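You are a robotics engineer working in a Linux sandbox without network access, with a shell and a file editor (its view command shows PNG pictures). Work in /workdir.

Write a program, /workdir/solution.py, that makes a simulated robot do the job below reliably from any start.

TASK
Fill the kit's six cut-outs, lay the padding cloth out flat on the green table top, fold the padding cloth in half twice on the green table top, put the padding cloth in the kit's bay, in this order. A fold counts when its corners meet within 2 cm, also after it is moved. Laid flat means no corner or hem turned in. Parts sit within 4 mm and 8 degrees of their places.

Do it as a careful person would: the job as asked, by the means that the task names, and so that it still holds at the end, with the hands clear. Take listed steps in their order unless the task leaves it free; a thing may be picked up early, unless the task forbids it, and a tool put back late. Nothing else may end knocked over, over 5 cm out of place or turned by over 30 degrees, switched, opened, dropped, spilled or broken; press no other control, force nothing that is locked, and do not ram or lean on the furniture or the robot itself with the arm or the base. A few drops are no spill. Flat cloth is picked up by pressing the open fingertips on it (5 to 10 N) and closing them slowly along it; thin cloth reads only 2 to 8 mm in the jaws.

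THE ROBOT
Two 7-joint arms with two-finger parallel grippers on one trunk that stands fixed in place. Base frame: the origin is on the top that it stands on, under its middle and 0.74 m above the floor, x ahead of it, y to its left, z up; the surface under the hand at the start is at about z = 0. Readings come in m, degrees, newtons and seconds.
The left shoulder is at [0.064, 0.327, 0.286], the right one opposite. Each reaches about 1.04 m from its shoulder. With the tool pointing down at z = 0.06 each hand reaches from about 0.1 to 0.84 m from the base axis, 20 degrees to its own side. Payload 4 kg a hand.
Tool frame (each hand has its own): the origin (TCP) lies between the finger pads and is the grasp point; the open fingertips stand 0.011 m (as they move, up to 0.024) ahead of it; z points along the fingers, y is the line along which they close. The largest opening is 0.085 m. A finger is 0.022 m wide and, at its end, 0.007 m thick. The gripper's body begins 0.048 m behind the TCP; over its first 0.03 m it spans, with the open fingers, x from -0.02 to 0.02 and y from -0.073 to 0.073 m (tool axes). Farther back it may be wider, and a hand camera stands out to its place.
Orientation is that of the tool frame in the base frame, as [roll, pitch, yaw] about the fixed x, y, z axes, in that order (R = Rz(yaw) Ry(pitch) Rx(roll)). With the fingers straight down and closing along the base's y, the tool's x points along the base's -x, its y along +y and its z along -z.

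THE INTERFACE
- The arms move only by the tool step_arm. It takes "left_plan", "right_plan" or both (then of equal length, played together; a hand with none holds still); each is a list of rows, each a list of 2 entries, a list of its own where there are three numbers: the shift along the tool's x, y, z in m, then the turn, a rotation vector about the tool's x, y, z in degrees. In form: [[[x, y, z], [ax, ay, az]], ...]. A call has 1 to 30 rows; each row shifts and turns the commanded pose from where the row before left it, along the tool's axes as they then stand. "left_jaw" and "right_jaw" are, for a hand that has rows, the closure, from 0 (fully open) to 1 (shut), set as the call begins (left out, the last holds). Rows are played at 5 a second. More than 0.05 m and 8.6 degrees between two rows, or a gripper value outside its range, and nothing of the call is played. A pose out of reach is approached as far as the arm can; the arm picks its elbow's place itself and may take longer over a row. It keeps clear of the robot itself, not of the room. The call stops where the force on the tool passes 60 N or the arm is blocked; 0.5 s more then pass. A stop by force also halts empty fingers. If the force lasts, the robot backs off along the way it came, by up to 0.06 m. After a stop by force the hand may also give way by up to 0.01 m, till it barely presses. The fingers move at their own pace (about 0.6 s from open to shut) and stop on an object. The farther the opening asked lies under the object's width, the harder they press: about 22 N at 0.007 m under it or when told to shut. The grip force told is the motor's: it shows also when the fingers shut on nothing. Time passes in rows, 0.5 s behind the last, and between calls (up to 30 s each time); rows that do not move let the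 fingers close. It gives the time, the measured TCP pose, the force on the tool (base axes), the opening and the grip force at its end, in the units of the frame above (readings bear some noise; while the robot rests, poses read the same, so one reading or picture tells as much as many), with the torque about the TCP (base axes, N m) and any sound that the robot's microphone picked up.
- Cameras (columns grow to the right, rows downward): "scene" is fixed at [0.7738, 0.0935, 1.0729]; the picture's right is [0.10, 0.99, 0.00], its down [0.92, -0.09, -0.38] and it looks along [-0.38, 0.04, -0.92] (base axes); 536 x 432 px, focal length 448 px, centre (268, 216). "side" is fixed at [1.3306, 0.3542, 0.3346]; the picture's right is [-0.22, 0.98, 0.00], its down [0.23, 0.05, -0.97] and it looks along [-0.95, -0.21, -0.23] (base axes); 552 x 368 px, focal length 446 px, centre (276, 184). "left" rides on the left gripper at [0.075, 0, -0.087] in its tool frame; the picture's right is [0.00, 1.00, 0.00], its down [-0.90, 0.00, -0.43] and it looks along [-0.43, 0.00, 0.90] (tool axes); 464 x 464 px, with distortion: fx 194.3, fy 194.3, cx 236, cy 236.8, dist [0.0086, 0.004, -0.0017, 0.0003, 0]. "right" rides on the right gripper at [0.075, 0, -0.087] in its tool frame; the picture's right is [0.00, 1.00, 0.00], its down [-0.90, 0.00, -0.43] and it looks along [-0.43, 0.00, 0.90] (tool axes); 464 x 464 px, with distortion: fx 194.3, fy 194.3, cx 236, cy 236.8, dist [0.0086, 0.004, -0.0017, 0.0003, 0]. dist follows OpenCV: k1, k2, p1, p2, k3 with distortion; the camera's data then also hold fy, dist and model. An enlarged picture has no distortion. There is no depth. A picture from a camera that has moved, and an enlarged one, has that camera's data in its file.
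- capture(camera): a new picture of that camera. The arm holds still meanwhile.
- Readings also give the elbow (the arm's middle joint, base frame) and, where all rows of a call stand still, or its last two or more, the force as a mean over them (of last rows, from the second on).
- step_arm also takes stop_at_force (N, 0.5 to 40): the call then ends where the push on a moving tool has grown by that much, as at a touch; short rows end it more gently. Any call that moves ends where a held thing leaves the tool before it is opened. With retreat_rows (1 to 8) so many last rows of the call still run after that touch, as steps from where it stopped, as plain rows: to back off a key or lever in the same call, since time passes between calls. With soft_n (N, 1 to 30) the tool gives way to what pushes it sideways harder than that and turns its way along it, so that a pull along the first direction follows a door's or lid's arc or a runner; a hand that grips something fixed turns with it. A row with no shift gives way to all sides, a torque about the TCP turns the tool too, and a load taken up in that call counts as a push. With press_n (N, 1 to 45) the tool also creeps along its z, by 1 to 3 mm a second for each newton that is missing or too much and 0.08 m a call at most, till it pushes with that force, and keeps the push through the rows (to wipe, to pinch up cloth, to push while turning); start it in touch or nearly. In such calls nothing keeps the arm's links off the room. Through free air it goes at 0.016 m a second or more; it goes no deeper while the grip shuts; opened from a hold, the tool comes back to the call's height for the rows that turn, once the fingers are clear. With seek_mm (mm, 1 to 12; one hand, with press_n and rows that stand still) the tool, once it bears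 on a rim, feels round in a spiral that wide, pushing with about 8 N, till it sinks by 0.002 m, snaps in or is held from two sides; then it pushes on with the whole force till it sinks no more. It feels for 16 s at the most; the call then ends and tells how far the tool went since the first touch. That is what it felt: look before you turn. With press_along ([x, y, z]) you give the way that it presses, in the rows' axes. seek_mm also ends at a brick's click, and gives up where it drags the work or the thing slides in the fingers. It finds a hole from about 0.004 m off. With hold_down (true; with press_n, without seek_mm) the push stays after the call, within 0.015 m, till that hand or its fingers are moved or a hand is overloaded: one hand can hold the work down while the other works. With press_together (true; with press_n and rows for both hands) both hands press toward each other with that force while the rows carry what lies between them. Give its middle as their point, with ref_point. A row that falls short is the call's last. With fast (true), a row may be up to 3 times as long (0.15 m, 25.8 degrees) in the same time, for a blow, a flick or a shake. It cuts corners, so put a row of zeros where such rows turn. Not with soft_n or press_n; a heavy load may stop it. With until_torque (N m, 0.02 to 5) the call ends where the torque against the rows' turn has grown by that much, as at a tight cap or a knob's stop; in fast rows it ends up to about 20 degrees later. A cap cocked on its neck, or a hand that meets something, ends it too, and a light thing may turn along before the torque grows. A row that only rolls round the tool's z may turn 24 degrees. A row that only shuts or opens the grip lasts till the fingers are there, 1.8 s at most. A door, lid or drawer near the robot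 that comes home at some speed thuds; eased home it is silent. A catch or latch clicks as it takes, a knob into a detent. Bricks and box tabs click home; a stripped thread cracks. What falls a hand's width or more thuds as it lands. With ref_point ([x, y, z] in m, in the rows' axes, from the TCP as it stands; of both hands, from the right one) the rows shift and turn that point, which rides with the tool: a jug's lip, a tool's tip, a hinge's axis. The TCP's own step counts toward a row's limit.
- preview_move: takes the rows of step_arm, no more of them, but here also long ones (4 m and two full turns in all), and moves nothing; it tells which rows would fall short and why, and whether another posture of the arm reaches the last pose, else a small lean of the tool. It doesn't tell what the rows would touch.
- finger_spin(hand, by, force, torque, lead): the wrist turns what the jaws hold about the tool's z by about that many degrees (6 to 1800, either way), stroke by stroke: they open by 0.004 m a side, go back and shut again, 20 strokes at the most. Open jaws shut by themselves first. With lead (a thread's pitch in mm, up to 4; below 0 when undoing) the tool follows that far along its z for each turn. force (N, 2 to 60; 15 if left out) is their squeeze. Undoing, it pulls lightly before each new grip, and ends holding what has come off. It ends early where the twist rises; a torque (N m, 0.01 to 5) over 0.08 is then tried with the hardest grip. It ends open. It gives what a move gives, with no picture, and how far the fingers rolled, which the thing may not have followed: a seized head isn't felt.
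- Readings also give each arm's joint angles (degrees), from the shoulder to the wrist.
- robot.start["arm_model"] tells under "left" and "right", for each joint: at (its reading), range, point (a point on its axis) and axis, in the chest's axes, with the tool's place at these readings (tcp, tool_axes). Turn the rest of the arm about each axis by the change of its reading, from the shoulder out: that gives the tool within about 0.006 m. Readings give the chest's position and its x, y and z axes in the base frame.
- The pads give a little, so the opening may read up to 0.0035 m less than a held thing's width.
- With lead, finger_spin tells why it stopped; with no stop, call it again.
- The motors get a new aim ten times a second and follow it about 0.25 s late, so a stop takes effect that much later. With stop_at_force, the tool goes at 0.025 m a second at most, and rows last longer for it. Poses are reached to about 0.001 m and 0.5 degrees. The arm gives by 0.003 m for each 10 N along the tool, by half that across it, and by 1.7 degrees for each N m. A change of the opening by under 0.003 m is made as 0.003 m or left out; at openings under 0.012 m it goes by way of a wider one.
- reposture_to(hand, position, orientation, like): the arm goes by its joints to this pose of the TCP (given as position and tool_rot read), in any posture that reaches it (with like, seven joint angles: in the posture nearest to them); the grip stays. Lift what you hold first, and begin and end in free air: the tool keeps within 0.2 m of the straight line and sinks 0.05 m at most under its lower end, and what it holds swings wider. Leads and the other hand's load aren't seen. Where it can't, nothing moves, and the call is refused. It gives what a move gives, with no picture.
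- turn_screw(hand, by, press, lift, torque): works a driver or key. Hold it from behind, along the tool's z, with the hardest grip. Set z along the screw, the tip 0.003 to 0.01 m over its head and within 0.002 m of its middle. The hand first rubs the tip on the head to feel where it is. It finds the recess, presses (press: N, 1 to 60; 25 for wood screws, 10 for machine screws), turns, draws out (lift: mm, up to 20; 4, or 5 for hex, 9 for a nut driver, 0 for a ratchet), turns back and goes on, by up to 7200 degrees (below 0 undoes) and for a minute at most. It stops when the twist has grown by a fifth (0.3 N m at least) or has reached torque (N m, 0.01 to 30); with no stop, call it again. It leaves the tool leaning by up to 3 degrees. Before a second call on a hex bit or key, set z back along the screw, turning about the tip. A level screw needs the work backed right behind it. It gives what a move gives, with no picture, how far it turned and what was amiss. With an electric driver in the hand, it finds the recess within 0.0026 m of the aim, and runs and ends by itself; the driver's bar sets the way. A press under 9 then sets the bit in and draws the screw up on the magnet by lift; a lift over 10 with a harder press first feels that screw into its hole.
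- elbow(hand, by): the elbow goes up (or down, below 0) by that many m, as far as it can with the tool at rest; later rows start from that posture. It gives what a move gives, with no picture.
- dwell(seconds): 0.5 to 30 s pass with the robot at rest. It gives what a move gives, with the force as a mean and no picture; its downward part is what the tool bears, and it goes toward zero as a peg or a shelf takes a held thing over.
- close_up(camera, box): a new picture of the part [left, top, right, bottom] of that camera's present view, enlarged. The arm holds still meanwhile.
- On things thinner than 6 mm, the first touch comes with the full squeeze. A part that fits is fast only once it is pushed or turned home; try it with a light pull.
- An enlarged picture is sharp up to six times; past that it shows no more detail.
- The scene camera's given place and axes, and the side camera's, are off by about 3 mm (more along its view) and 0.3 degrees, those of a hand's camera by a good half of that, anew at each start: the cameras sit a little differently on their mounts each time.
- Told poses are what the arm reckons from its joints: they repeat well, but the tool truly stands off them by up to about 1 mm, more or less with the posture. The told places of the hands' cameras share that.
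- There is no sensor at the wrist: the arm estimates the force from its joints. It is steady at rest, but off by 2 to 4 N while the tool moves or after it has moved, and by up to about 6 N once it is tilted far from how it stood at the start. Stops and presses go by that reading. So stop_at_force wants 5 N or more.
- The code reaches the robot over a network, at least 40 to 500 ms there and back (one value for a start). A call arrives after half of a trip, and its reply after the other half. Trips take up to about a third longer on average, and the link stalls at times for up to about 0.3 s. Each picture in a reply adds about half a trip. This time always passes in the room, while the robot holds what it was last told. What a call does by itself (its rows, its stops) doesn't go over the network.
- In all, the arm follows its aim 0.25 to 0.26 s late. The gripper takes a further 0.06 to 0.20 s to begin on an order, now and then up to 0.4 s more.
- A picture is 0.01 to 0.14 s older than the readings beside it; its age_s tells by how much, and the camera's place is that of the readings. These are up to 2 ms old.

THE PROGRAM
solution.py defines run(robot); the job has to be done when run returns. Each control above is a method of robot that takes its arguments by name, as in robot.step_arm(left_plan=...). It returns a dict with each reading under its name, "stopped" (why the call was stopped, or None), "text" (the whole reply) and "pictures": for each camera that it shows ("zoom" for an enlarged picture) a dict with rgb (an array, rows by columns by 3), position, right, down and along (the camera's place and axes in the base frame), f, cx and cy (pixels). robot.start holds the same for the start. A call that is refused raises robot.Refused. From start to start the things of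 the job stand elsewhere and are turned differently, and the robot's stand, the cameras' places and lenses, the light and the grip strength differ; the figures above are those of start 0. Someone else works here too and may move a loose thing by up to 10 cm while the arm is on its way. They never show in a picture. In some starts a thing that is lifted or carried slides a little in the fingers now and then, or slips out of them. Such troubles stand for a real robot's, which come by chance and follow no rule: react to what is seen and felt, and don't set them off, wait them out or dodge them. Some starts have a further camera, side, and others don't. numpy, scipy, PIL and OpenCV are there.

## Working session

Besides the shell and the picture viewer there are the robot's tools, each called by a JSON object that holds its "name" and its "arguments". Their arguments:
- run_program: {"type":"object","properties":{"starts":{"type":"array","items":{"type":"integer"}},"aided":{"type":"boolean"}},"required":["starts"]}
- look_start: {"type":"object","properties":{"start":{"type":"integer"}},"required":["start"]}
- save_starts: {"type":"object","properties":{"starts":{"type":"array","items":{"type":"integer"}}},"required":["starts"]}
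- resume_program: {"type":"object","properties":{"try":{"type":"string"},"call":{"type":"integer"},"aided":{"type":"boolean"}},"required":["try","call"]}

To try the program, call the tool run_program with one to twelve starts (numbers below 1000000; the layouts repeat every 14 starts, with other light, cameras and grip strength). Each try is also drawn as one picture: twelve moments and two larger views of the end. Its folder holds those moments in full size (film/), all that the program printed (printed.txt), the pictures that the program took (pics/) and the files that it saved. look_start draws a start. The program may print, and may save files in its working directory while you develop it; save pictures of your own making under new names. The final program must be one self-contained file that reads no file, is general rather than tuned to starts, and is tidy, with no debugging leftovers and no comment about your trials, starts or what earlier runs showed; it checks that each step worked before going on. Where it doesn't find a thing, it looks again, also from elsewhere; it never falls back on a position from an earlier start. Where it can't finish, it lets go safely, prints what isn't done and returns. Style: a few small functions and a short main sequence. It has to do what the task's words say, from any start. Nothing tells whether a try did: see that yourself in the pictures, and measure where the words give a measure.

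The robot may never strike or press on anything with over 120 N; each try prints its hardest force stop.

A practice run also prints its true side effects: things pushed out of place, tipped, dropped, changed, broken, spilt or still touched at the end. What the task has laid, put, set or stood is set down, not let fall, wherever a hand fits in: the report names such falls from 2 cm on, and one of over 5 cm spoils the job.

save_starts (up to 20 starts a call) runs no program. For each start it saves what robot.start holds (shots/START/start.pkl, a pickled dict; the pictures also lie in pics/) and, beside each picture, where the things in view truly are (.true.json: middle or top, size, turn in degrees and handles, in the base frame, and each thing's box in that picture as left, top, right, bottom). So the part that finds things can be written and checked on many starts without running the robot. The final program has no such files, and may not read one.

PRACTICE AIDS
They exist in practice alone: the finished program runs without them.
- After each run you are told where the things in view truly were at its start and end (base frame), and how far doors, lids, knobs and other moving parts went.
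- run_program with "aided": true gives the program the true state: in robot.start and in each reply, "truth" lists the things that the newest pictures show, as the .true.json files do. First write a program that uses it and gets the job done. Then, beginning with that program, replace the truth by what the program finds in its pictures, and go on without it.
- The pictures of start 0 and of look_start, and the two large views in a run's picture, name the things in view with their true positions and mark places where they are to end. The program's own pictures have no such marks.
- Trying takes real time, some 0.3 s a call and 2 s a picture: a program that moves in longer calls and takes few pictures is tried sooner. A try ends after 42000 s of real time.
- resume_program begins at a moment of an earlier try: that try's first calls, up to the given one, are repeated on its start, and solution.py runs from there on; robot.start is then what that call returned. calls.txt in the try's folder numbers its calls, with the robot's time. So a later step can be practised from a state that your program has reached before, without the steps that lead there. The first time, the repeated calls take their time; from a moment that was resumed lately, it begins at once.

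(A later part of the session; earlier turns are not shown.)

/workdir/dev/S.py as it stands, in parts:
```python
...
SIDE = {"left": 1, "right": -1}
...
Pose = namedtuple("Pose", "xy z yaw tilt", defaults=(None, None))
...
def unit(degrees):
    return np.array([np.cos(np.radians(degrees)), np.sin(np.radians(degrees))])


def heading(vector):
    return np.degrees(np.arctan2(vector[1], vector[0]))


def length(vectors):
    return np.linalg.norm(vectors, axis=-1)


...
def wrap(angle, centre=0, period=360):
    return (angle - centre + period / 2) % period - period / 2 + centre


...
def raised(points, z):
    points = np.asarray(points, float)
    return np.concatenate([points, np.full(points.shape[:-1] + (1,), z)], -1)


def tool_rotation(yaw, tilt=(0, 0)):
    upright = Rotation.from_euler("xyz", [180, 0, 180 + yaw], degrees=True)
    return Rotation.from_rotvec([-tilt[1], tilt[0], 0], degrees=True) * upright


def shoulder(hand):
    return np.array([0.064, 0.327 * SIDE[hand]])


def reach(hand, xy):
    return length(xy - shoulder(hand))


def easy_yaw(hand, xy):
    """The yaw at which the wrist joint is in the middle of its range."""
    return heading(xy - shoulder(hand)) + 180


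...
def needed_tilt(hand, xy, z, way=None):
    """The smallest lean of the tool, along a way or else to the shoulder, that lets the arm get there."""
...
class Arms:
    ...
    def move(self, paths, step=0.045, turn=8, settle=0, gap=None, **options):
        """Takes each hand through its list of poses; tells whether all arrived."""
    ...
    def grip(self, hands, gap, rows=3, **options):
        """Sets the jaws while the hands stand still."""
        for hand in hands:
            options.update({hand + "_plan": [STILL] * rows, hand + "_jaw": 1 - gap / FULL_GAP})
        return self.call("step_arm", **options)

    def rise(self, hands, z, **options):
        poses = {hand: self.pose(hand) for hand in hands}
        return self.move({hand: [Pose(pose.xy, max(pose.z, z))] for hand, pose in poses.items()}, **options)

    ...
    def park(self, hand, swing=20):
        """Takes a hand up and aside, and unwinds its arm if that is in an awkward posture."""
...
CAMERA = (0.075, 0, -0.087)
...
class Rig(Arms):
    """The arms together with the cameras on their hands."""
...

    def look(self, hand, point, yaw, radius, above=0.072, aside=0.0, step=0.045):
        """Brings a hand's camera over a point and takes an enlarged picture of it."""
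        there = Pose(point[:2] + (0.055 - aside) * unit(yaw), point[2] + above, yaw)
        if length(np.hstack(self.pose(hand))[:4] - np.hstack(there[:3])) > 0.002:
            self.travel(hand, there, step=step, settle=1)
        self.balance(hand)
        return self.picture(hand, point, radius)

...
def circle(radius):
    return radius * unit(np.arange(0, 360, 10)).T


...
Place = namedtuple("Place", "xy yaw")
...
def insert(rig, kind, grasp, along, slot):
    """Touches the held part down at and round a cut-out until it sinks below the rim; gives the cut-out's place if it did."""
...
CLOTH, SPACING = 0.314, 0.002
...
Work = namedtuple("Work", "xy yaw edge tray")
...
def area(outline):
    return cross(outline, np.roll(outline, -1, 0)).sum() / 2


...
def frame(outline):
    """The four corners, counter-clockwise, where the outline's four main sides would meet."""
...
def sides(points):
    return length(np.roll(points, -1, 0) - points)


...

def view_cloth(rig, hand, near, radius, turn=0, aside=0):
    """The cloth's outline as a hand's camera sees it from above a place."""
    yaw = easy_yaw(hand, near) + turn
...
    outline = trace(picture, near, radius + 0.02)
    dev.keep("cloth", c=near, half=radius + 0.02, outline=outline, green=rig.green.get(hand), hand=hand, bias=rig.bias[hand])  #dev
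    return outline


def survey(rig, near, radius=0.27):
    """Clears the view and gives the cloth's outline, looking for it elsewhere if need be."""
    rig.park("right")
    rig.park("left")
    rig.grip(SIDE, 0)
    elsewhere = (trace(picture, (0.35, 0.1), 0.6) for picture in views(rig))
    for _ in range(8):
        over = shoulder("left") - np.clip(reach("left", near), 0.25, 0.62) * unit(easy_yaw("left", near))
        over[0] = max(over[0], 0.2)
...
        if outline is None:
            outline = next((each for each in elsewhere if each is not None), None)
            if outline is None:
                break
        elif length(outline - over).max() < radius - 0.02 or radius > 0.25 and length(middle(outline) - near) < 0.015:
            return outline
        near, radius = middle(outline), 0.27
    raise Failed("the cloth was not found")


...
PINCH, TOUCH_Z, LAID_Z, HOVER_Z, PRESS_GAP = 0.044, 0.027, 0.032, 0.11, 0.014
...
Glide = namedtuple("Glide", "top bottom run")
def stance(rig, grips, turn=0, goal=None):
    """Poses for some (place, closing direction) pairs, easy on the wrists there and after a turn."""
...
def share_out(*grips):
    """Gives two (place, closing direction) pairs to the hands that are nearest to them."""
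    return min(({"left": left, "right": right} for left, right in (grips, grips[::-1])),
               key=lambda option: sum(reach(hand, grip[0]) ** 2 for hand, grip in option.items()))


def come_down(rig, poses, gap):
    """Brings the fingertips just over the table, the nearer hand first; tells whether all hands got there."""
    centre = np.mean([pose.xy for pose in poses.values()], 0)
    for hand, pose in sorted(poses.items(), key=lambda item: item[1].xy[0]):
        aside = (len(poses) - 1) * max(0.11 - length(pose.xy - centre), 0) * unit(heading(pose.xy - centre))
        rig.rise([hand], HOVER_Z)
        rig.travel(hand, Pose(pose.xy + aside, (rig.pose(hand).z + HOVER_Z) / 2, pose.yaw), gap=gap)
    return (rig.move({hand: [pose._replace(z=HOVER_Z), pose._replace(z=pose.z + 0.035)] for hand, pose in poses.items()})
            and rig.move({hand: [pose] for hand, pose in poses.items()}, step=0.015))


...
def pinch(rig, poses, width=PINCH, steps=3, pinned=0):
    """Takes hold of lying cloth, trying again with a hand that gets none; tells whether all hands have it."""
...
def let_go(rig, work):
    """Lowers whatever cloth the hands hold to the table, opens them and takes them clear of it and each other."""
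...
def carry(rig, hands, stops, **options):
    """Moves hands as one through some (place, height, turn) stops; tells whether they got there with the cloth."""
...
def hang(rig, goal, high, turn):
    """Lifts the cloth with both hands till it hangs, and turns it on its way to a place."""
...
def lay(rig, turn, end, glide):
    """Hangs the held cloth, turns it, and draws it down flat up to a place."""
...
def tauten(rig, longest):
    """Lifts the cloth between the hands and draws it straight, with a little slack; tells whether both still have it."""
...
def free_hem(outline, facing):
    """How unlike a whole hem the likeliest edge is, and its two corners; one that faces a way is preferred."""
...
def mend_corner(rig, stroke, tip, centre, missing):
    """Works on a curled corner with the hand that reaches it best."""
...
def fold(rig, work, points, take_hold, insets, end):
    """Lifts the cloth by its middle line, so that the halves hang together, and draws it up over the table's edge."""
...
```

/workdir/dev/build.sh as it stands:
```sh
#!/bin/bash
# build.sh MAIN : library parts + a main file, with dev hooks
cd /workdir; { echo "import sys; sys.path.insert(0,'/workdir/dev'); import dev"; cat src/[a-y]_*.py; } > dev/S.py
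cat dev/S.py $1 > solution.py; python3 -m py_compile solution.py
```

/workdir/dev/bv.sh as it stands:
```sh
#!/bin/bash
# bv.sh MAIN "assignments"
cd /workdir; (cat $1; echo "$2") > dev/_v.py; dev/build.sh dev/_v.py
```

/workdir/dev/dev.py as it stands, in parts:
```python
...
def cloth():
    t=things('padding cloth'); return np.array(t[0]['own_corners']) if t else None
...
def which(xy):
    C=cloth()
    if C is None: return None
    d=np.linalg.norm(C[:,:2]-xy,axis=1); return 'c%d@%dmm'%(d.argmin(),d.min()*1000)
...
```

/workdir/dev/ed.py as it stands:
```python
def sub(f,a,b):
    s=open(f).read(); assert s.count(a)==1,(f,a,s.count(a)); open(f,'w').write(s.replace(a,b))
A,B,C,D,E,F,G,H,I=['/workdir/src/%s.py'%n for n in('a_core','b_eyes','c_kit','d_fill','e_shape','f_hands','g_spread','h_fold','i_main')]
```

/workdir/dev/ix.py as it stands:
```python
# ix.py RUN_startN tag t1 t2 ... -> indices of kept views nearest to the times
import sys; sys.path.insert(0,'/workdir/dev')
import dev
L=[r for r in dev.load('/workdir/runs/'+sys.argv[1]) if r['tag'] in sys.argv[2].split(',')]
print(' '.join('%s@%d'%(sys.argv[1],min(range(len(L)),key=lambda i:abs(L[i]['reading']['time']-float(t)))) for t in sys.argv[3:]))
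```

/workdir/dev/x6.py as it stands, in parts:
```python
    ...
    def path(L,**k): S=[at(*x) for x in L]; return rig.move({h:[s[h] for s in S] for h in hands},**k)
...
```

View /workdir/dev/m1.png

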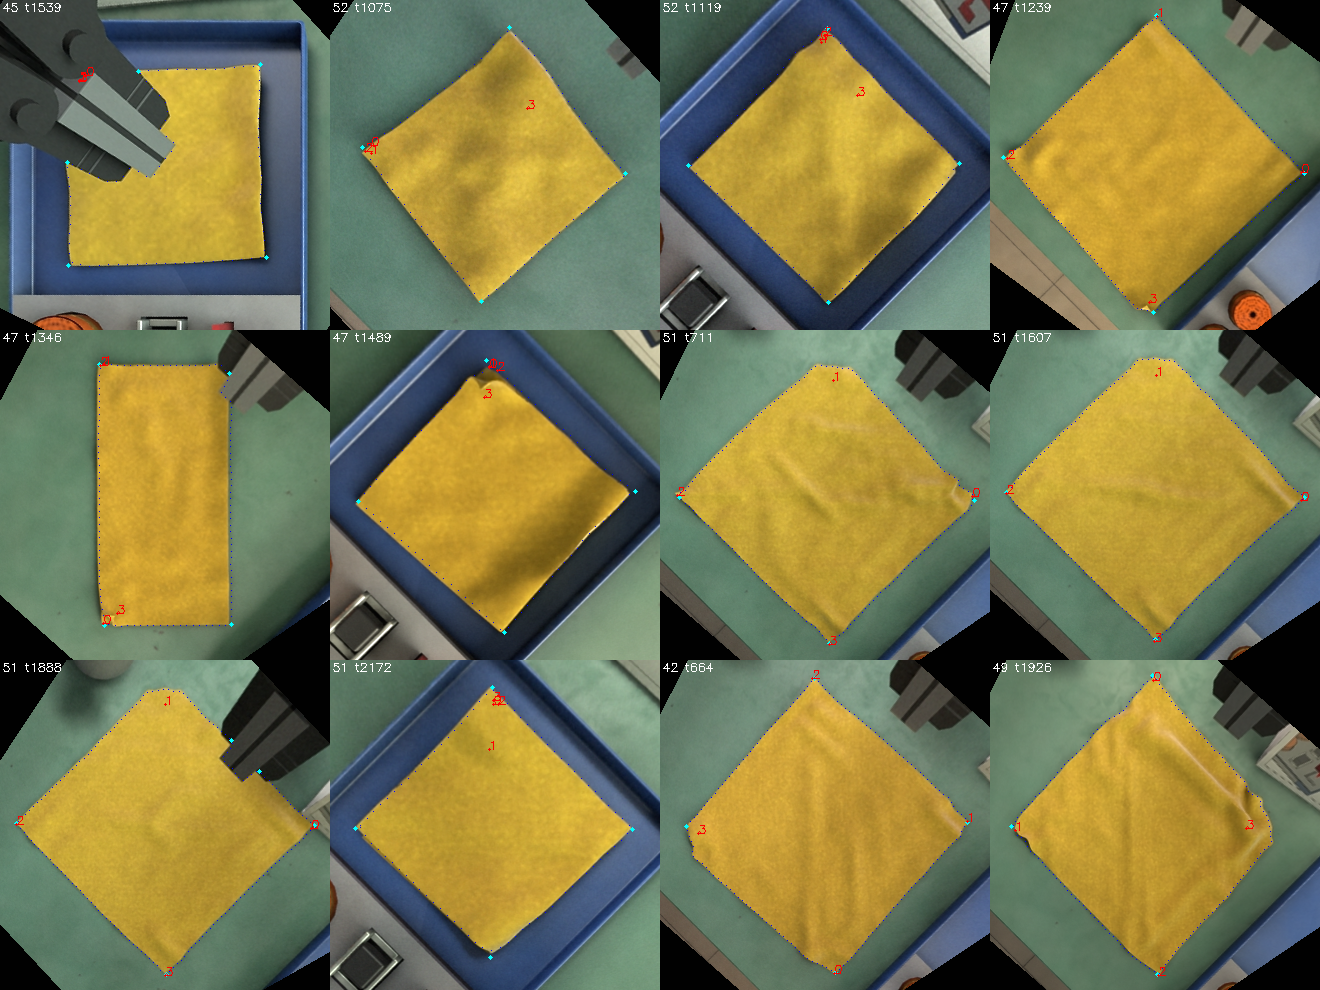

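```bash
cd /workdir; for d in runs/107_*; do grep -E "short|stopped" $d/log.txt | sed -E 's/; the commanded pose.*//; s/ +/ /g; s/([0-9]\.[0-9]{3})[0-9]+/\1/g; s/stopped: stopped in row//' | awk -v s=${d##*start} '{k=$2 $3 substr($5,1,5) substr($6,1,4); if(!(k in seen)) print s, $0; seen[k]=1}' | cut -c1-170; done; grep -h "doubled gaps" runs/107_*/log.txt | awk '{printf "%s %s; ", $4, $5}'
```

```text
42  46  8 (left hand): the held thing left the tool
42  442  3 (right hand): the held thing left the tool
42  970 short right 0.234 [0.225 0.085 0.235] 132.4 at [ 0.422 -0.034 0.279 147.9 -0.106 -0.169] [19 26.2 -31.2 81.8 13.6 75.6 -83]
42  1192 short right 0.283 [0.156 0.139 0.233] 313.3 at [ 0.405 0.011 0.272 267.455 2.798 -2.327] [5.4 48.6 -80.8 77.6 44.6 89.6 7.4]
43  497  1 (right hand): the held thing left the tool
44  1143 short right 0.026 [ 0.279 -0.143 0.235] 145.8 at [ 0.303 -0.153 0.242 147.826 5.454 4.716] [30.1 9 -7 109.9 1.7 68.4 -70]
44  1400  1 (left hand): the held thing left the tool
44  1545 short right 0.301 [0.156 0.096 0.234] 310.4 at [ 0.420 -0.041 0.282 258.599 0.157 0.274] [17.1 26.1 -33.5 82 14.5 76.6 27.3]
45  253 short right 0.023 [0.148 0.309 0.088 ] 199.9 at [ 0.163 0.300 0.103 200.000 0.077 -0.504 ] [81.8 54.7 3.2 56.8 -3 68.1 -58.9]
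45  255 short right 0.026 [0.146 0.312 0.088 ] 199.9 at [ 0.163 0.300 0.103 200.000 0.042 -0.410] [81.8 54.8 3.2 56.7 -2.9 68.1 -58.9]
45  611 short right 0.258 [0.212 0.101 0.235] 279.1 at [ 0.429 -0.033 0.279 244.200 -0.136 0.177] [35.9 24 -4.2 81.2 2 74.9 23.9]
45  613 short left 0.222 [0.461 0.114 0.250] 90.19 at [ 0.314 0.021 0.390 129.2 -0. -0. ] [21.6 15.4 -39.5 76.9 9.7 91.1 -9.1]
45  614  1 (left hand): the arm was blocked (arm near the other arm)
45  832  11 (right hand): the held thing left the tool
45  1455 short left 0.017 [0.557 0.016 0.2 ] 90.52 at [ 0.556 0.018 0.182 90.833 1.515 11.224] [4.2 48.8 -46.8 70.8 25.6 67.1 42.4]
45  1857 short right 0.472 [ 0.552 -0.504 0.36 ] 180 at [ 0.322 -0.096 0.302 272.136 2.699 2.703] [17.3 11.8 -29.7 96.1 5.9 77.5 44.1]
45  1992 short left 0.019 [0.304 0.016 0.032] 91.51 at [ 0.299 0.034 0.026 90.7 -0.085 6.999] [27.9 39 -26.5 123.7 38.7 18.9 4.4]
45  1992 short right 0.028 [ 0.305 -0.105 0.032 ] 91.16 at [ 0.309 -0.092 0.056 90.308 0.224 -4.598] [38.6 29.2 -2 127.6 -7.7 20.6 -122.9]
45  1997  4 (left hand): the held thing left the tool
45  1998 short left 0.016 [0.283 0.037 0.11 ] None at [ 0.281 0.046 0.096 92.189 -0.030 6.003] [18.7 29.9 -40 123.4 30.3 31.3 8]
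45  1998 short right 0.015 [ 0.294 -0.088 0.11 ] None at [ 0.296 -0.085 0.125 91.583 -0.513 -3.115] [47.6 18.7 4.5 123.9 -5.9 35.1 -127]
46  116  5 (left hand): the held thing left the tool
46  243  12 (left hand): the held thing left the tool
46  1028 short right 0.024 [0.346 0.268 0.3 ] None at [ 0.347 0.268 0.275 269.165 -1.246 -3.282] [60.8 53 -14 30 11.2 94.3 21.4]
46  1288 short right 0.064 [0.211 0.169 0.3 ] None at [ 0.212 0.169 0.235 180.199 -0.101 0.299] [80 32.3 12.2 75.9 -6.6 72.7 -67.5]
46  1289 short right 0.766 [ 0.552 -0.504 0.36 ] 180 at [ 0.212 0.17 0.235 180.2 -0.001 0.3 ] [80 32.4 12.1 75.9 -6.6 72.7 -67.5]
46  1416  2 (left hand): the held thing left the tool
47  961 short right 0.274 [0.156 0.032 0.234] 128.7 at [ 0.403 -0.075 0.286 149.7 -0. -0. ] [36.7 17.5 0.4 89.4 -0.2 73.1 -66.5]
47  1459  1 (left hand): the held thing left the tool
48  143  4 (left hand): the held thing left the tool
48  355  10 (left hand): the held thing left the tool
48  424  2 (right hand): the held thing left the tool
48  456 preview right hand would fall short: row 1, 2 (row 1: joint 4 at its end (1 is at the shoulder); short by 0.016 m and 39.0 degrees; no clear posture reaches t
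48  477 short right 0.112 [0.403 0.24 0.15 ] None at [ 0.401 0.240 0.037 148.690 -55.531 33.589] [82.4 94.9 8.1 9.5 51.1 103 -113.1]
48  920  3 (right hand): the held thing left the tool
48  1169  2 (left hand): the held thing left the tool
48  1194 short right 0.254 [0.227 0.117 0.235] 273.7 at [ 0.435 -0.025 0.275 241.901 -0.029 0.582] [31.8 26.2 -11.8 78.9 5.8 75.8 18.1]
48  1196 short left 0.234 [0.474 0.124 0.251] 52.58 at [ 0.315 0.022 0.391 129.000 0.203 -0.092] [43.9 12.2 -8.1 77.3 1.6 90.8 -0.8]
48  1197  1 (left hand): the arm was blocked (arm near the other arm)
48  1252 short left 0.226 [0.461 0.124 0.249] 88.46 at [ 0.315 0.020 0.388 129.400 -0.140 0.013] [41.7 12.3 -11.4 77.8 2.5 89.9 -2.2]
48  1806 short right 0.518 [ 0.552 -0.504 0.36 ] 180 at [ 0.293 -0.058 0.306 262.579 1.361 1.940] [11.5 14.4 -47.6 95.3 10.6 77.6 21.7]
48  1819 short left 0.033 [0.315 0.026 0.391] 129.9 at [ 0.341 0.048 0.390 132.991 1.482 1.929] [15.1 14.6 -37.9 77.6 6.5 90.2 -5]
48  1822 short left 0.222 [0.188 0.136 0.250] 180.6 at [ 0.337 0.049 0.388 133.091 1.479 1.931] [14.9 14.1 -37.9 78.4 6.2 89.7 -5]
48  1826 short right 0.016 [ 0.191 -0.133 0.206] 180.6 at [ 0.187 -0.131 0.222 179.560 12.391 16.156] [29.3 14.9 -32.2 112.9 4.8 74.6 -64.5]
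48  1858 short right 0.291 [0.192 0.138 0.234] 272.9 at [ 0.436 -0.014 0.279 238.900 -0.034 0.137] [17.1 31.4 -39.1 76.4 19.6 79 3.1]
48  1860 short left 0.235 [0.460 0.152 0.249] 92.9 at [ 0.317 0.026 0.388 129.199 -0.048 0.218] [26.7 13.6 -30.3 78 6.8 90.1 -5.5]
48  1909  1 (left hand): the held thing left the tool
48  1978 short right 0.294 [0.180 0.129 0.235] 275.9 at [ 0.430 -0.018 0.282 240.099 -0.236 -0.210] [10.2 33.9 -52.6 77.7 26.8 80.8 -1.8]
48  1980 short left 0.231 [0.440 0.156 0.251] 95.94 at [ 0.313 0.022 0.390 128.199 -0.016 -0.140] [31.7 13.2 -24.9 77.5 5.6 90.6 -4.2]
48  2036 short right 0.294 [0.176 0.126 0.233] 276.5 at [ 0.428 -0.019 0.279 240.700 -0.474 0.380] [7.1 37.2 -61.2 78.4 32.8 83 -6.3]
49  1168 short right 0.050 [ 0.342 -0.016 0.235] 269.8 at [ 0.378 -0.049 0.248 260.834 1.065 -2.805] [49.2 18.1 13.5 96.2 -7.8 65.6 47.7]
49  1216 short left 0.013 [ 0.546 -0.101 0.2 ] 224.8 at [ 0.545 -0.108 0.212 224.630 8.118 8.430] [28.8 57.5 -28.8 36.4 12.2 89.3 -89.9]
49  1224  2 (left hand): the force on the tool passed its limit at 64 N (the readings are from after the stop) (hand on the other arm)
49  1873 short right 0.302 [0.152 0.093 0.236] 131.3 at [ 0.418 -0.042 0.285 150.700 -0.310 0.059] [46.8 21.5 11.8 83.9 -4.2 74.8 -64]
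49  1904  1 (right hand): the held thing left the tool
49  2117 short right 0.312 [0.146 0.097 0.235] 135.7 at [ 0.420 -0.042 0.288 154.000 -0.401 -0.138] [47.5 21.6 13.4 83.3 -4.9 75.3 -59.9]
50  384  2 (left hand): the held thing left the tool
51  464 short left 0.206 [0.440 0.035 0.250] 145.9 at [ 0.292 0.008 0.391 125.500 -0.139 0.023] [10.6 21.9 -66.3 76.9 20.2 93.7 -19.4]
51  465 short right 0.160 [ 0.288 -0.141 0.062 ] 143.5 at [ 0.297 -0.146 0.222 144.586 4.898 4.122] [25.1 10.4 -14.7 112.7 2.9 63.7 -76.6]
51  1079 short right 0.169 [ 0.161 -0.008 0.235] 142.1 at [ 0.322 -0.046 0.270 152.400 -0.273 -0.308] [-0.8 27.1 -69.9 97.6 26.6 73.8 -102.2]
51  1099  1 (right hand): the held thing left the tool
51  1284 short right 0.202 [0.263 0.091 0.234] 136.8 at [ 0.428 -0.021 0.27 149.199 -0.155 0.325] [46.2 25.2 9.6 81.1 -3.9 74.1 -67.3]
51  1858 short right 0.367 [0.102 0.101 0.235] 314.8 at [ 0.433 -0.048 0.293 253.399 -0.344 -0.106 ] [50 22.7 19.6 81.4 -7.6 76.9 43.3]
52  233  12 (left hand): the held thing left the tool
52  735 short right 0.299 [0.155 0.099 0.236] 309 at [ 0.417 -0.035 0.287 258.600 0.176 -0.137] [22.9 24.4 -25 81.6 10.1 76.4 30.4]
52  906 short right 0.322 [0.157 0.136 0.235] 310.3 at [ 0.434 -0.021 0.283 259.099 0.136 0.177] [25.4 27.3 -22.8 77.3 10.6 77.7 30.9]
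52  1001 short right 0.052 [ 0.343 -0.015 0.234] 269.9 at [ 0.380 -0.052 0.244 260.412 0.488 -1.908] [37.5 18.5 -2.6 96.1 -1 64.5 40.9]
53  571 short right 0.311 [0.192 0.162 0.234] 303.7 at [ 0.448 -0.007 0.283 257.698 -0.497 -0.403] [45.4 27.4 9.7 74.9 -4.6 77.4 41.9]
53  580  3 (left hand): the held thing left the tool
53  656 short right 0.732 [ 0.552 -0.504 0.36 ] 180 at [ 0.236 0.153 0.302 180.3 -0.3 -0.001] [93.3 32.1 42.7 70.2 -21 85.2 -53.3]
[0.0044 0.0107]; [0.0041 0.0049]; [0.0048 0.004]; [0.0052 0.0052]; [0.004 0.0048]; [0.0048 0.0051]; [0.0057 0.0059]; [0.0033 0.0109]; [0.0044 0.0041]; [0.0041 0.0121]; [0.0027 0.0041]; [0.0032 0.0036]; [0.0043 0.0043]; [0.0037 0.0065]; 
```

```bash
cd /workdir; grep -A12 "fold at" runs/107_start48/log.txt | tail -14 | cut -c1-190; python3 dev/vw.py 4 300 cloth,peek '107_start48@-4:' $(python3 dev/ix.py 107_start49 cloth,peek 1165 1216 1224 1247) $(python3 dev/ix.py 107_start52 cloth,peek 995 1048 1056 1075)
```

```text
 2116 CHECK excess [5. 1. 5. 4.] astray 3 missing [1 1 5 2] calls 1089
 2116 fold at [0.3217 0.0001] 178.4 -88.37 [n [-157.  158.  161. -150.] e [-76. -69. -73. -80.]] [178.4 178.4] calls 1089
 2129   pressed [[left 0.024 7.7 [-10.9946   0.3455]]]
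 2138   pinched [[left 0.0033 30.5 0.0268 [0.2506 0.0012] 178.4]]
 2157   doubled gaps [0.0033 0.0109]
 2157   # pinched (366 -142 8) (374 133 1) (380 134 9) (380 -121 8) open 0.41 top 0.058 sides [275 10 255 25] diag [276 254]
 2163   gaps [0.0033 0.0109]
 2163   # hang (511 -55 1) (534 -43 0) (591 -123 44) (584 -110 62) open 0.11 top 0.198 sides [26 108 23 110] diag [113 104]
 2171   # laid (487 -25 1) (483 -30 3) (446 -119 4) (427 -122 1) open 0.27 top 0.032 sides [7 96 19 114] diag [103 108]
 2174   # released (487 -25 1) (483 -30 3) (446 -119 4) (427 -122 1) open 0.29 top 0.024 sides [7 96 19 114] diag [103 108]
 2194 RESULT fold2 max 114
 2194   # folded (487 -25 1) (483 -30 3) (446 -119 4) (427 -122 1) open 0.29 top 0.024 sides [7 96 19 114] diag [103 108]
 2194 CHECK excess [-2. -2. 36. 45.] astray 24 missing [1 0 1 37] calls 1125
 2194 FAILED dev time limit
```

View /workdir/dev/m1.png

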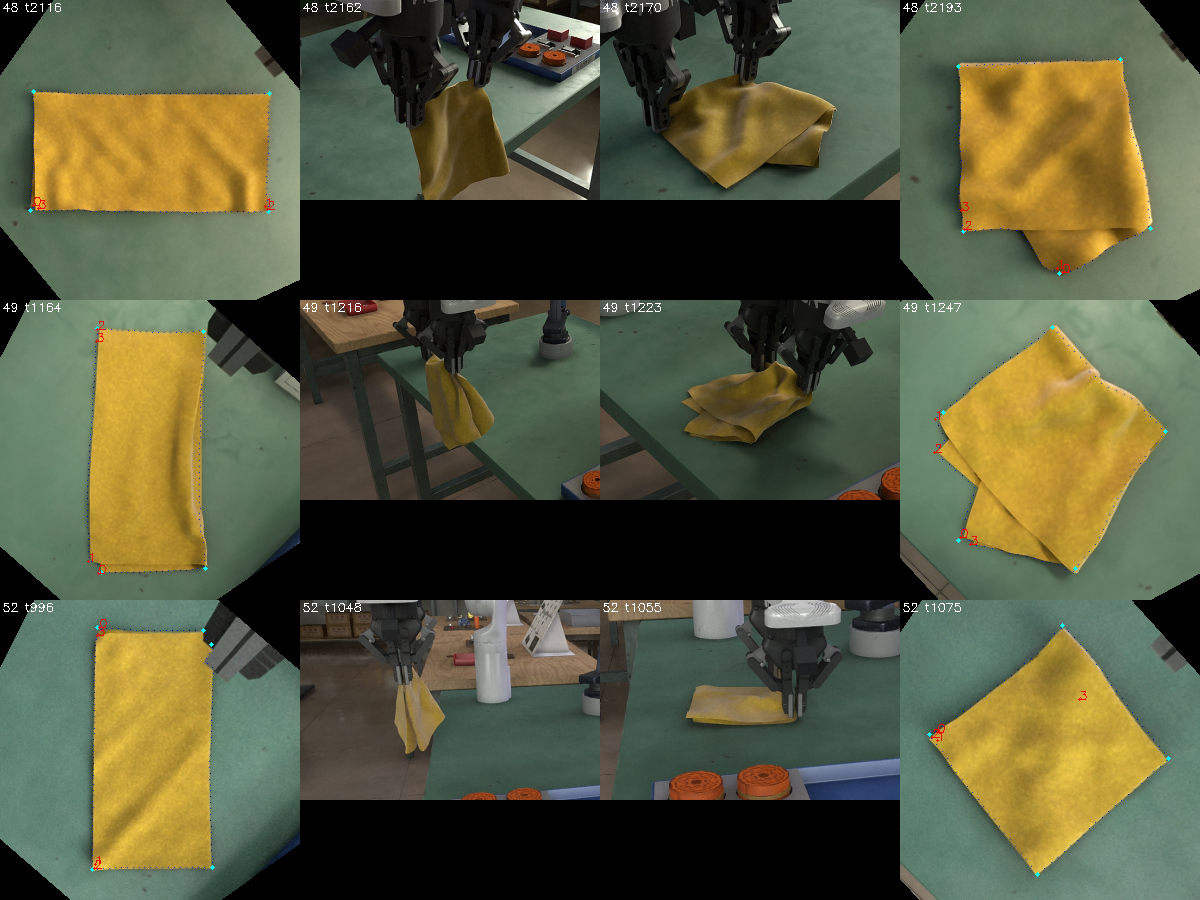

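```bash
cd /workdir; python3 - <<'E'
import sys; sys.path.insert(0,'dev')
from ed import *
sub(E,'''def view_cloth(rig, hand, near, radius, turn=0, aside=0):
    """The cloth's outline as a hand's camera sees it from above a place."""
    yaw = easy_yaw(hand, near) + turn
    picture = rig.look(hand, raised(near, 0), yaw, radius, above=1.45 * radius, aside=0.1 * radius + aside)
''','''def view_cloth(rig, hand, near, radius, turn=0, shift=0):
    """The cloth's outline as a hand's camera sees it from above a place."""
    yaw = easy_yaw(hand, near) + turn
    picture = rig.look(hand, raised(near, 0), yaw, radius, above=1.45 * radius, shift=shift - 0.1 * radius * unit(yaw))
''')
sub(E,'''        outline = view_cloth(rig, "left", over, radius, aside=max(0.42 - reach("left", over), 0))
''','''        cramped = max(0.39 - reach("left", over), 0)
        outline = view_cloth(rig, "left", over, radius, 90 * (cramped > 0), -0.85 * cramped * unit(easy_yaw("left", over)))
''')
sub(B,'above=0.072, aside=0.0, step','above=0.072, shift=0, step')
sub(B,'point[:2] + (0.055 - aside) * unit(yaw)','point[:2] + 0.055 * unit(yaw) + shift')
sub(E,'''    rig.park("right")
    rig.park("left")
''','''    rig.park_both()
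''')
sub(I,'''    rig.park("right")
    rig.park("left")
''','''    rig.park_both()
''')
s=open(A).read()+'''
    def park_both(self):
        """Parks the farther hand first, since it stands in the other's way."""
        for hand in sorted(SIDE, key=lambda each: -self.pose(each).xy[0]):
            self.park(hand)
'''; open(A,'w').write(s)
sub(F,'''    for hand, pose in sorted(poses.items(), key=lambda item: item[1].xy[0]):
''','''    order = sorted(poses, key=lambda hand: poses[hand].xy[0])
    for hand in order[1:]:
        rig.park(hand)
    for hand, pose in zip(order, map(poses.get, order)):
''')
E
grep -n "aside\|park(" src/*.py | cut -c1-150; cat dev/t20.py; dev/bv.sh dev/x0.py ""; python3 - <<'E'
import sys; sys.path.insert(0,'/workdir/dev')
from S import *
def cover(r,radius):
    near=shoulder('left')+r*unit(-20); c=max(0.39-r,0); yaw=easy_yaw('left',near)+90*(c>0)
    xy=near+(0.055-0.1*radius)*unit(yaw)-0.85*c*unit(easy_yaw('left',near)); z=1.45*radius; tilt=needed_tilt('left',xy,z); R=tool_rotation(yaw,tilt)
    for rr in np.arange(radius+0.02,0,-0.005):
        x,y,zz=(R.inv().apply(raised(near+circle(rr),0)-raised(xy,z))-CAMERA).T
        rim=(236,236.8)+194.3*(np.array([y,-0.903*x-0.43*zz])/np.maximum(0.903*zz-0.43*x,0.03)).T
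        if rim.min()>0 and rim.max()<464 and (x/zz).min()>-0.676: return '%d(t%d)'%(rr*1000,length(tilt))
for radius in (0.27,0.22,0.17): print(radius,[cover(r,radius) for r in (0.25,0.3,0.35,0.38,0.392,0.42,0.5,0.62)])
E
awk '$0 ~ / 71[0-4]\.[0-9]/' runs/107_start51/calls.txt | head -4; head -3 runs/107_start51/calls.txt
```

```text
src/a_core.py:203:    def park(self, hand, swing=20):
src/a_core.py:204:        """Takes a hand up and aside, and unwinds its arm if that is in an awkward posture."""
src/a_core.py:220:            self.park(hand)
src/d_fill.py:87:    picture = rig.look(hand, raised(xy, base), easy_yaw(hand, xy), 0.1, above=0.115, aside=0.03)
src/d_fill.py:135:            rig.park("left", np.clip(easy_yaw("left", xy) - 125, 20, 55))
src/d_fill.py:151:            rig.park(hand)
src/f_hands.py:38:        rig.park(hand)
src/f_hands.py:40:        aside = (len(poses) - 1) * max(0.11 - length(pose.xy - centre), 0) * unit(heading(pose.xy - centre))
src/f_hands.py:42:        rig.travel(hand, Pose(pose.xy + aside, (rig.pose(hand).z + HOVER_Z) / 2, pose.yaw), gap=gap)
src/f_hands.py:98:            rig.park(OTHER[hands[0]], 40)
src/g_spread.py:26:    rig.park(OTHER[hand], 40)
src/g_spread.py:79:        rig.park(hand, 40)
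src/g_spread.py:150:    rig.park(OTHER[hand])
# corner states at SURVEYs of open cloth with call numbers
import sys,glob; sys.path.insert(0,'/workdir/dev')
from S import *
for a in sys.argv[2:]:
  for d in sorted(glob.glob('/workdir/runs/'+a),key=lambda d:int(d.split('start')[-1])):
    calls=[l.split() for l in open(d+'/calls.txt') if l[0].isdigit()]
    times={int(l.split()[0]) for l in open(d+'/log.txt') if 'SURVEY' in l or sys.argv[1]=='all' and 'survey area' in l}
    out=[]
    for r in dev.load(d):
        if r['tag']!='cloth' or r['outline'] is None or round(r['reading']['time']) not in times or area(r['outline'])<0.9*CLOTH**2: continue
        o=r['outline']; F=frame(o); T=o[np.argmax(o@(F-F.mean(0)).T,0)]
        C=np.array([t for t in r['truth'] if t['name']=='padding cloth'][0]['own_corners']); idx=[length(F-c[:2]).argmin() for c in C]
        n=[c[0] for c in calls if abs(float(c[1])-r['reading']['time'])<0.06]
        out.append('t%d#%s '%(r['reading']['time'],n[-1] if n else '?')+' '.join('e%d/m%d/z%d'%(1000*length(F[i]-c[:2]),1000*length(F[i]-T[i]),1000*c[2]) for i,c in zip(idx,C)))
    print(d.split('/')[-1],'\n   '+'\n   '.join(out[:int(sys.argv[1])] if sys.argv[1]!='all' else out))
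0.27 ['270(t1)', '270(t0)', '270(t0)', '270(t0)', '250(t1)', '270(t0)', '270(t0)', '255(t1)']
0.22 ['229(t0)', '229(t0)', '229(t0)', '229(t0)', '214(t1)', '229(t0)', '229(t0)', '229(t0)']
0.17 ['185(t0)', '185(t0)', '185(t0)', '185(t0)', '185(t0)', '185(t0)', '185(t0)', '185(t0)']
340 711.6 s step_arm
341 711.9 s close_up
342 713.4 s step_arm
1 1.5 s step_arm
2 7.0 s step_arm
3 8.2 s step_arm
```

```bash
cd /workdir; python3 - <<'E'
import sys; sys.path.insert(0,'dev')
from ed import *
sub(D,'''    picture = rig.look(hand, raised(xy, base), easy_yaw(hand, xy), 0.1, above=0.115, aside=0.03)
''','''    yaw = easy_yaw(hand, xy)
    picture = rig.look(hand, raised(xy, base), yaw, 0.1, above=0.115, shift=-0.03 * unit(yaw))
''')
E
sed -n 84,92p src/d_fill.py; cat > dev/x35.py <<'E'

def state(rig,tag):
    o=survey(rig,WORK.xy); F=frame(o); T=o[np.argmax(o@(F-F.mean(0)).T,0)]; C=dev.cloth(); idx=[length(F-c[:2]).argmin() for c in C]
    dev.log(tag,'%.2f'%(area(o)/CLOTH**2),' '.join('%d/%d/%d'%(1000*length(F[i]-c[:2]),1000*length(F[i]-T[i]),1000*c[2]) for i,c in zip(idx,C)),'hems',np.round(sides(T)*1000))
    return o,F[idx],length(F-T)[idx]
def relay(rig, work, first, second, flip, comb):
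    ends = (first.tip, first.ahead, first.behind), (second.tip, second.behind, second.ahead)
    grips = share_out(*[(tip + 0.031 * hem + 0.015 * side, heading(hem)) for tip, hem, side in ends])
    facing = heading(second.tip - first.tip) - 90
    line = work.edge.yaw-90 if comb else work.yaw+90
    turn = wrap(line - heading(grips["left"][0] - grips["right"][0]))
    if comb: way=work.edge.yaw; flip=abs(wrap(facing+turn-way))>90
    else: way = work.yaw + 180 * ((abs(wrap(facing + turn - work.yaw)) > 90) != flip)
    dev.log("hem", dev.which(first.tip), dev.which(second.tip), "way", way, "turn", round(turn),'flip',flip)
    end = Place(work.xy + (CLOTH / 2 - 0.015-0.02*flip) * unit(way), way)
    if pinch(rig, stance(rig, grips, turn, work.edge.xy if comb else work.xy), PINCH, 4) and tauten(rig, CLOTH - 0.074):
        if comb:
            beyond=work.edge.xy-0.06*unit(way); e=work.edge.xy+0.345*unit(way)
            ok=hang(rig,beyond,0.325,turn) and carry(rig,SIDE,[(beyond,0.06,0),(e-0.03*unit(way),0.05,0),(e,LAID_Z+0.02*flip,0)],step=0.02,settle=1)
        else: ok=lay(rig, turn, end, Glide(0.305, 0.245, 0.12))
        if ok and not flip:
            rig.grip(SIDE, 0, rows=4, press_n=4)
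            wider = {hand: [Pose(rig.pose(hand).xy + 0.028 * SIDE[hand] * unit(line), rig.pose(hand).z)] for hand in SIDE}
            rig.move(wider, step=0.008, gap=0.056, press_n=4,settle=1)
            rig.rise(SIDE, HOVER_Z, step=0.02)
        elif ok:
            rig.move({hand: [Pose(rig.pose(hand).xy + 0.04*unit(way), LAID_Z+0.01)] for hand in SIDE},step=0.008,gap=0.03)
    let_go(rig,work)
def run(robot):
    rig=Rig(robot); dev.RESUMED[0]=True; dev.YAW[0]=45
    o,F,M=state(rig,'start')
    for op,*a in SEQ:
        dev.log(op,a)
        if op=='H':
            facing=a[0] if a[0]>9 else heading(F.mean(0)-F[a[0]])
            cost,first,second=free_hem(o,8*unit(facing)); relay(rig,WORK,first,second,*a[1:])
        else: mend_corner(rig,{'i':iron_corner,'u':unroll_corner,'n':nip_corner}[op],F[a[0]],F.mean(0),M[a[0]])
        o,F,M=state(rig,'after')
tray=Place(np.array([0.594,0.311]),45); edge=Place(np.array([0.4843,-0.1228]),135); WORK=Work(np.array([0.3461,0.079]),45,edge,tray)
E
dev/bv.sh dev/x35.py "SEQ=[('H',45,1,0),('i',1),('H',45,0,0)]"
```

```text
def tip_over(rig, hand, xy, base, spare):
    """Turns a toppled guard a quarter round onto a bare place; tells whether there was such a guard."""
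    yaw = easy_yaw(hand, xy)
    picture = rig.look(hand, raised(xy, base), yaw, 0.1, above=0.115, shift=-0.03 * unit(yaw))
    dev.keep("lying", c=xy, base=base, green=rig.green.get(hand))  #dev
    found = lying_guard(picture, xy, base)
    if not found:
        return False
```

{"name": "resume_program", "arguments": {"try": "107_start51", "call": 341, "aided": true}}

```text
start 51: the program ran to its end; ended at 896 s after 83 calls; force stops 0; side effects: none; picture: runs/108_start51/film.png
truly, at the start (base frame, m): lashing coil middle [0.503, 0.079, 0.013], turned 40.0 degrees; small cam buckle middle [0.311, 0.114, 0.01], turned 154.0 degrees; edge guard middle [0.472, -0.031, 0.018], turned 153.0 degrees; lashing coil middle [0.284, 0.01, 0.013], turned 104.0 degrees; small cam buckle middle [0.399, -0.109, 0.01], turned -139.0 degrees; edge guard middle [0.481, 0.172, 0.018], turned 38.0 degrees; padding cloth middle [0.162, -0.167, 0.019], its own corners [[0.137, -0.269, 0.006], [0.202, -0.201, 0.001], [0.242, -0.104, 0.001], [0.064, -0.124, 0.001]], 25% lying open; green table top top [0.276, 0.163, 0.0], turned 45.0 degrees; kit's bay top [0.54, 0.365, 0.004], turned 45.0 degrees; kit tray middle [0.594, 0.311, 0.012], turned 45.0 degrees; leaflet middle [0.318, 0.511, 0.133], turned 49.0 degrees
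truly, at the end (base frame, m): lashing coil middle [0.646, 0.164, 0.029], turned 26.0 degrees; small cam buckle middle [0.649, 0.264, 0.026], turned 46.0 degrees; edge guard middle [0.697, 0.313, 0.034], turned 45.0 degrees; lashing coil middle [0.598, 0.213, 0.029], turned 104.0 degrees; small cam buckle middle [0.697, 0.216, 0.026], turned 45.0 degrees; edge guard middle [0.745, 0.264, 0.034], turned 46.0 degrees; padding cloth middle [0.345, 0.086, 0.002], its own corners [[0.128, 0.093, 0.001], [0.35, 0.302, 0.009], [0.556, 0.097, 0.001], [0.346, -0.134, 0.001]], 97% lying open; green table top top [0.276, 0.163, 0.0], turned 45.0 degrees; kit's bay top [0.54, 0.365, 0.004], turned 45.0 degrees
```

```bash
cd /workdir; R=$(ls runs | tail -1); grep -vE "pressed|pinched|  gaps|span| # " runs/$R/log.txt | cut -c1-200; python3 dev/vw.py 4 330 cloth $R
```

```text
  722 start 0.94 8/7/4 45/29/1 6/2/10 1/2/1 hems [296. 292. 283. 310.]
  722 H [45 1 0]
  722 hem c3@2mm c0@5mm way 225 turn 1 flip 1
  788 after 0.85 36/11/23 25/24/21 1/1/1 53/5/4 hems [310. 242. 300. 259.]
  788 i [1]
  829 after 0.85 35/11/23 6/6/15 1/3/1 53/6/4 hems [311. 259. 301. 258.]
  829 H [45 0 0]
  829 hem c2@3mm c1@3mm way 45 turn 7 flip 0
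  895 after 0.97 10/7/1 1/1/9 11/10/1 5/6/1 hems [308. 290. 306. 312.]
```

View /workdir/dev/m1.png

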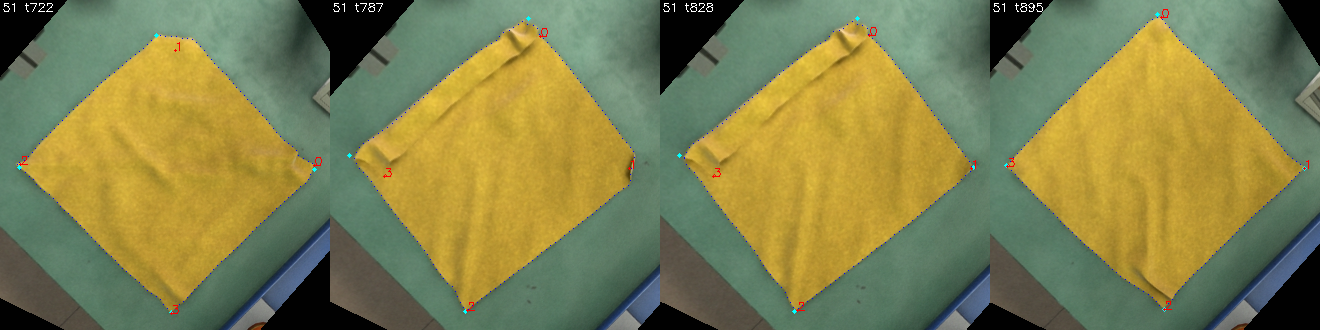

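```bash
cd /workdir; python3 - <<'E'
import re,glob
R=[]
for d in sorted(glob.glob('runs/09[0-9]_*')+glob.glob('runs/107_*')):
    L=open(d+'/log.txt').read().split('\n')
    for i,l in enumerate(L):
        m=re.search(r'RESULT fold(\d) (?:max )?(.*)',l)
        if m and i+2<len(L) and 'CHECK' in L[i+2]:
            C=[[int(x) for x in t.split()] for t in re.findall(r'\(([-\d ]+)\)',L[i+1])]
            xy=max(((a[0]-b[0])**2+(a[1]-b[1])**2)**.5 for a in C for b in C)
            s=int(re.findall(r'\d+',m[2])[-1]); c=re.sub(r'\.|excess|calls.*|missing','',L[i+2].split('CHECK')[1]); c=re.sub(' +',' ',c).replace('[ ','[').replace('astray ','a')
            R.append((m[1],s,'%d%s'%(s,'/%d'%xy if m[1]=='2' else ''),'B' if 'BAY' in L[i-1] else '',d[5:].replace('_start','.'),c))
for k in '12':
    print('fold',k); S=[r for r in sorted(R) if r[0]==k and (13 if k=='1' else 14)<r[1]<60]
    for i in range(0,len(S),2): print(' | '.join('%-58s'%' '.join(r[2:]) for r in S[i:i+2]))
    print('good',len([r for r in R if r[0]==k and r[1]<=(13 if k=='1' else 14)]), 'max excess',sorted(max(int(x) for x in re.findall(r'-?\d+',r[5])[:4]) for r in R if r[0]==k and r[1]<=(13 if k=='1' else 14)))
E
```

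```text
fold 1
14  093.6  [2 0 2 2] a3 [1 1 4 3]                          | 14  095.30  [2 4 10 3] a4 [1 1 5 4]                       
14  107.43  [-1 -1 5 3] a5 [1 1 7 4]                       | 14  107.44  [2 3 3 2] a5 [0 1 5 6]                        
15  095.30  [4 4 9 1] a5 [2 1 6 8]                         | 15  095.31  [5 4 5 3] a4 [1 5 1 6]                        
15  095.36  [0 4 8 2] a10 [1 1 3 13]                       | 16  093.2  [3 3 11 0] a9 [7 2 3 12]                       
16  095.31  [6 4 6 4] a6 [1 1 2 6]                         | 16  095.32  [8 6 4 4] a4 [2 1 2 6]                        
16  107.46  [4 3 1 3] a5 [1 1 3 6]                         | 16  107.49  [2 3 5 2] a4 [1 1 5 3]                        
17  093.10  [-4 5 8 1] a6 [1 0 3 6]                        | 17  107.50  [-3 4 5 -2] a5 [3 1 7 6]                      
18  095.29  [-1 -2 9 -2] a12 [1 3 17 6]                    | 18  095.41  [0 1 11 3] a6 [2 2 3 9]                       
20  093.0  [8 5 4 -0] a6 [1 1 5 2]                         | 21  107.49  [6 -15 15 -2] a13 [3 4 2 18]                  
23  095.38  [7 -0 19 2] a12 [1 4 15 7]                     | 24  093.4  [2 4 4 1] a6 [2 1 3 9]                         
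24  107.47  [3 3 5 4] a10 [2 8 3 7]                        | 43  107.51  [5 1 -0 2] a6 [0 2 3 3]                       
good 14 max excess [3, 3, 3, 4, 4, 5, 5, 6, 7, 7, 7, 8, 8, 9]
fold 2
15/11 B 107.45  [8 -93 45 33] a34 [2 4 6 28]               | 15/12 B 107.50  [-0 7 11 6] a4 [3 6 5 6]                  
15/13  095.31  [7 2 3 9] a2 [1 2 3 1]                      | 15/15  107.42  [-3 8 7 5] a5 [1 1 6 4]                    
15/7 B 107.45  [5 -99 48 29] a33 [2 2 2 27]                | 16/11  107.45  [-4 3 4 6] a3 [1 2 3 4]                    
16/14 B 095.31  [7 3 5 7] a14 [20 2 2 2]                   | 16/5 B 093.6  [-0 7 4 -1] a13 [18 2 2 3]                  
17/13  095.36  [5 7 6 6] a7 [10 2 3 2]                     | 18/14 B 093.8  [-0 8 7 4] a3 [1 1 4 2]                    
18/16  107.45  [-4 6 11 5] a5 [0 3 6 2]                    | 18/17  107.44  [0 4 5 4] a1 [2 2 3 2]                     
19/10 B 107.46  [4 8 3 7] a2 [2 0 2 2]                     | 19/11 B 095.41  [-7 9 8 2] a5 [1 3 8 4]                   
19/14  107.46  [2 4 3 8] a4 [2 1 3 2]                      | 20/19 B 095.36  [2 12 14 6] a8 [1 4 9 10]                 
20/20  095.36  [2 12 14 7] a8 [1 4 9 11]                   | 21/12  093.0  [3 8 6 8] a3 [2 3 1 5]                      
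21/13  093.6  [2 2 3 7] a2 [1 1 2 2]                       | 21/20 B 095.36  [3 11 14 7] a8 [2 3 10 9]                 
22/12  095.41  [-3 7 13 7] a8 [0 1 10 10]                  | 22/12 B 093.0  [4 6 6 8] a2 [1 1 1 3]                     
22/21  095.31  [-0 9 10 6] a5 [1 2 6 5]                    | 22/21  107.50  [-1 13 7 4] a8 [0 2 8 7]                   
22/22  107.43  [-1 6 5 5] a4 [2 1 3 2]                     | 22/8 B 093.10  [1 4 3 5] a2 [1 1 3 2]                     
23/10  093.10  [2 5 3 6] a2 [1 2 3 2]                      | 23/21  093.8  [-1 6 8 4] a5 [1 1 6 2]                     
23/23 B 095.31  [4 14 12 9] a13 [18 6 10 7]                | 24/23  107.49  [-2 15 19 15] a20 [1 2 7 23]               
25/24  093.2  [-0 11 18 4] a12 [1 3 9 14]                  | 26/25  095.38  [-2 17 20 10] a16 [7 5 6 19]               
27/11 B 093.4  [4 4 2 8] a2 [2 2 3 2]                      | 28/11  093.4  [4 7 2 8] a3 [2 2 4 2]                      
31/26  107.47  [-1 5 4 7] a5 [3 3 5 3]                     | 32/26 B 107.47  [2 5 3 8] a5 [2 1 7 3]                    
34/30  095.30  [1 16 4 8] a7 [1 2 8 8]                     | 34/30 B 095.30  [2 19 4 6] a6 [2 3 9 7]                   
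34/30 B 095.30  [3 19 5 6] a7 [2 2 9 6]                    | 35/31 B 095.30  [3 20 4 6] a7 [2 2 9 7]                   
45/41 B 107.51  [2 9 6 -2] a4 [5 3 1 3]                    | 45/42  107.51  [-4 6 7 5] a6 [9 2 3 5]                    
58/58 B 107.52  [1 6 3 5] a4 [2 6 3 2]                    
good 14 max excess [6, 7, 7, 8, 8, 8, 8, 8, 8, 8, 9, 9, 10, 11]
```

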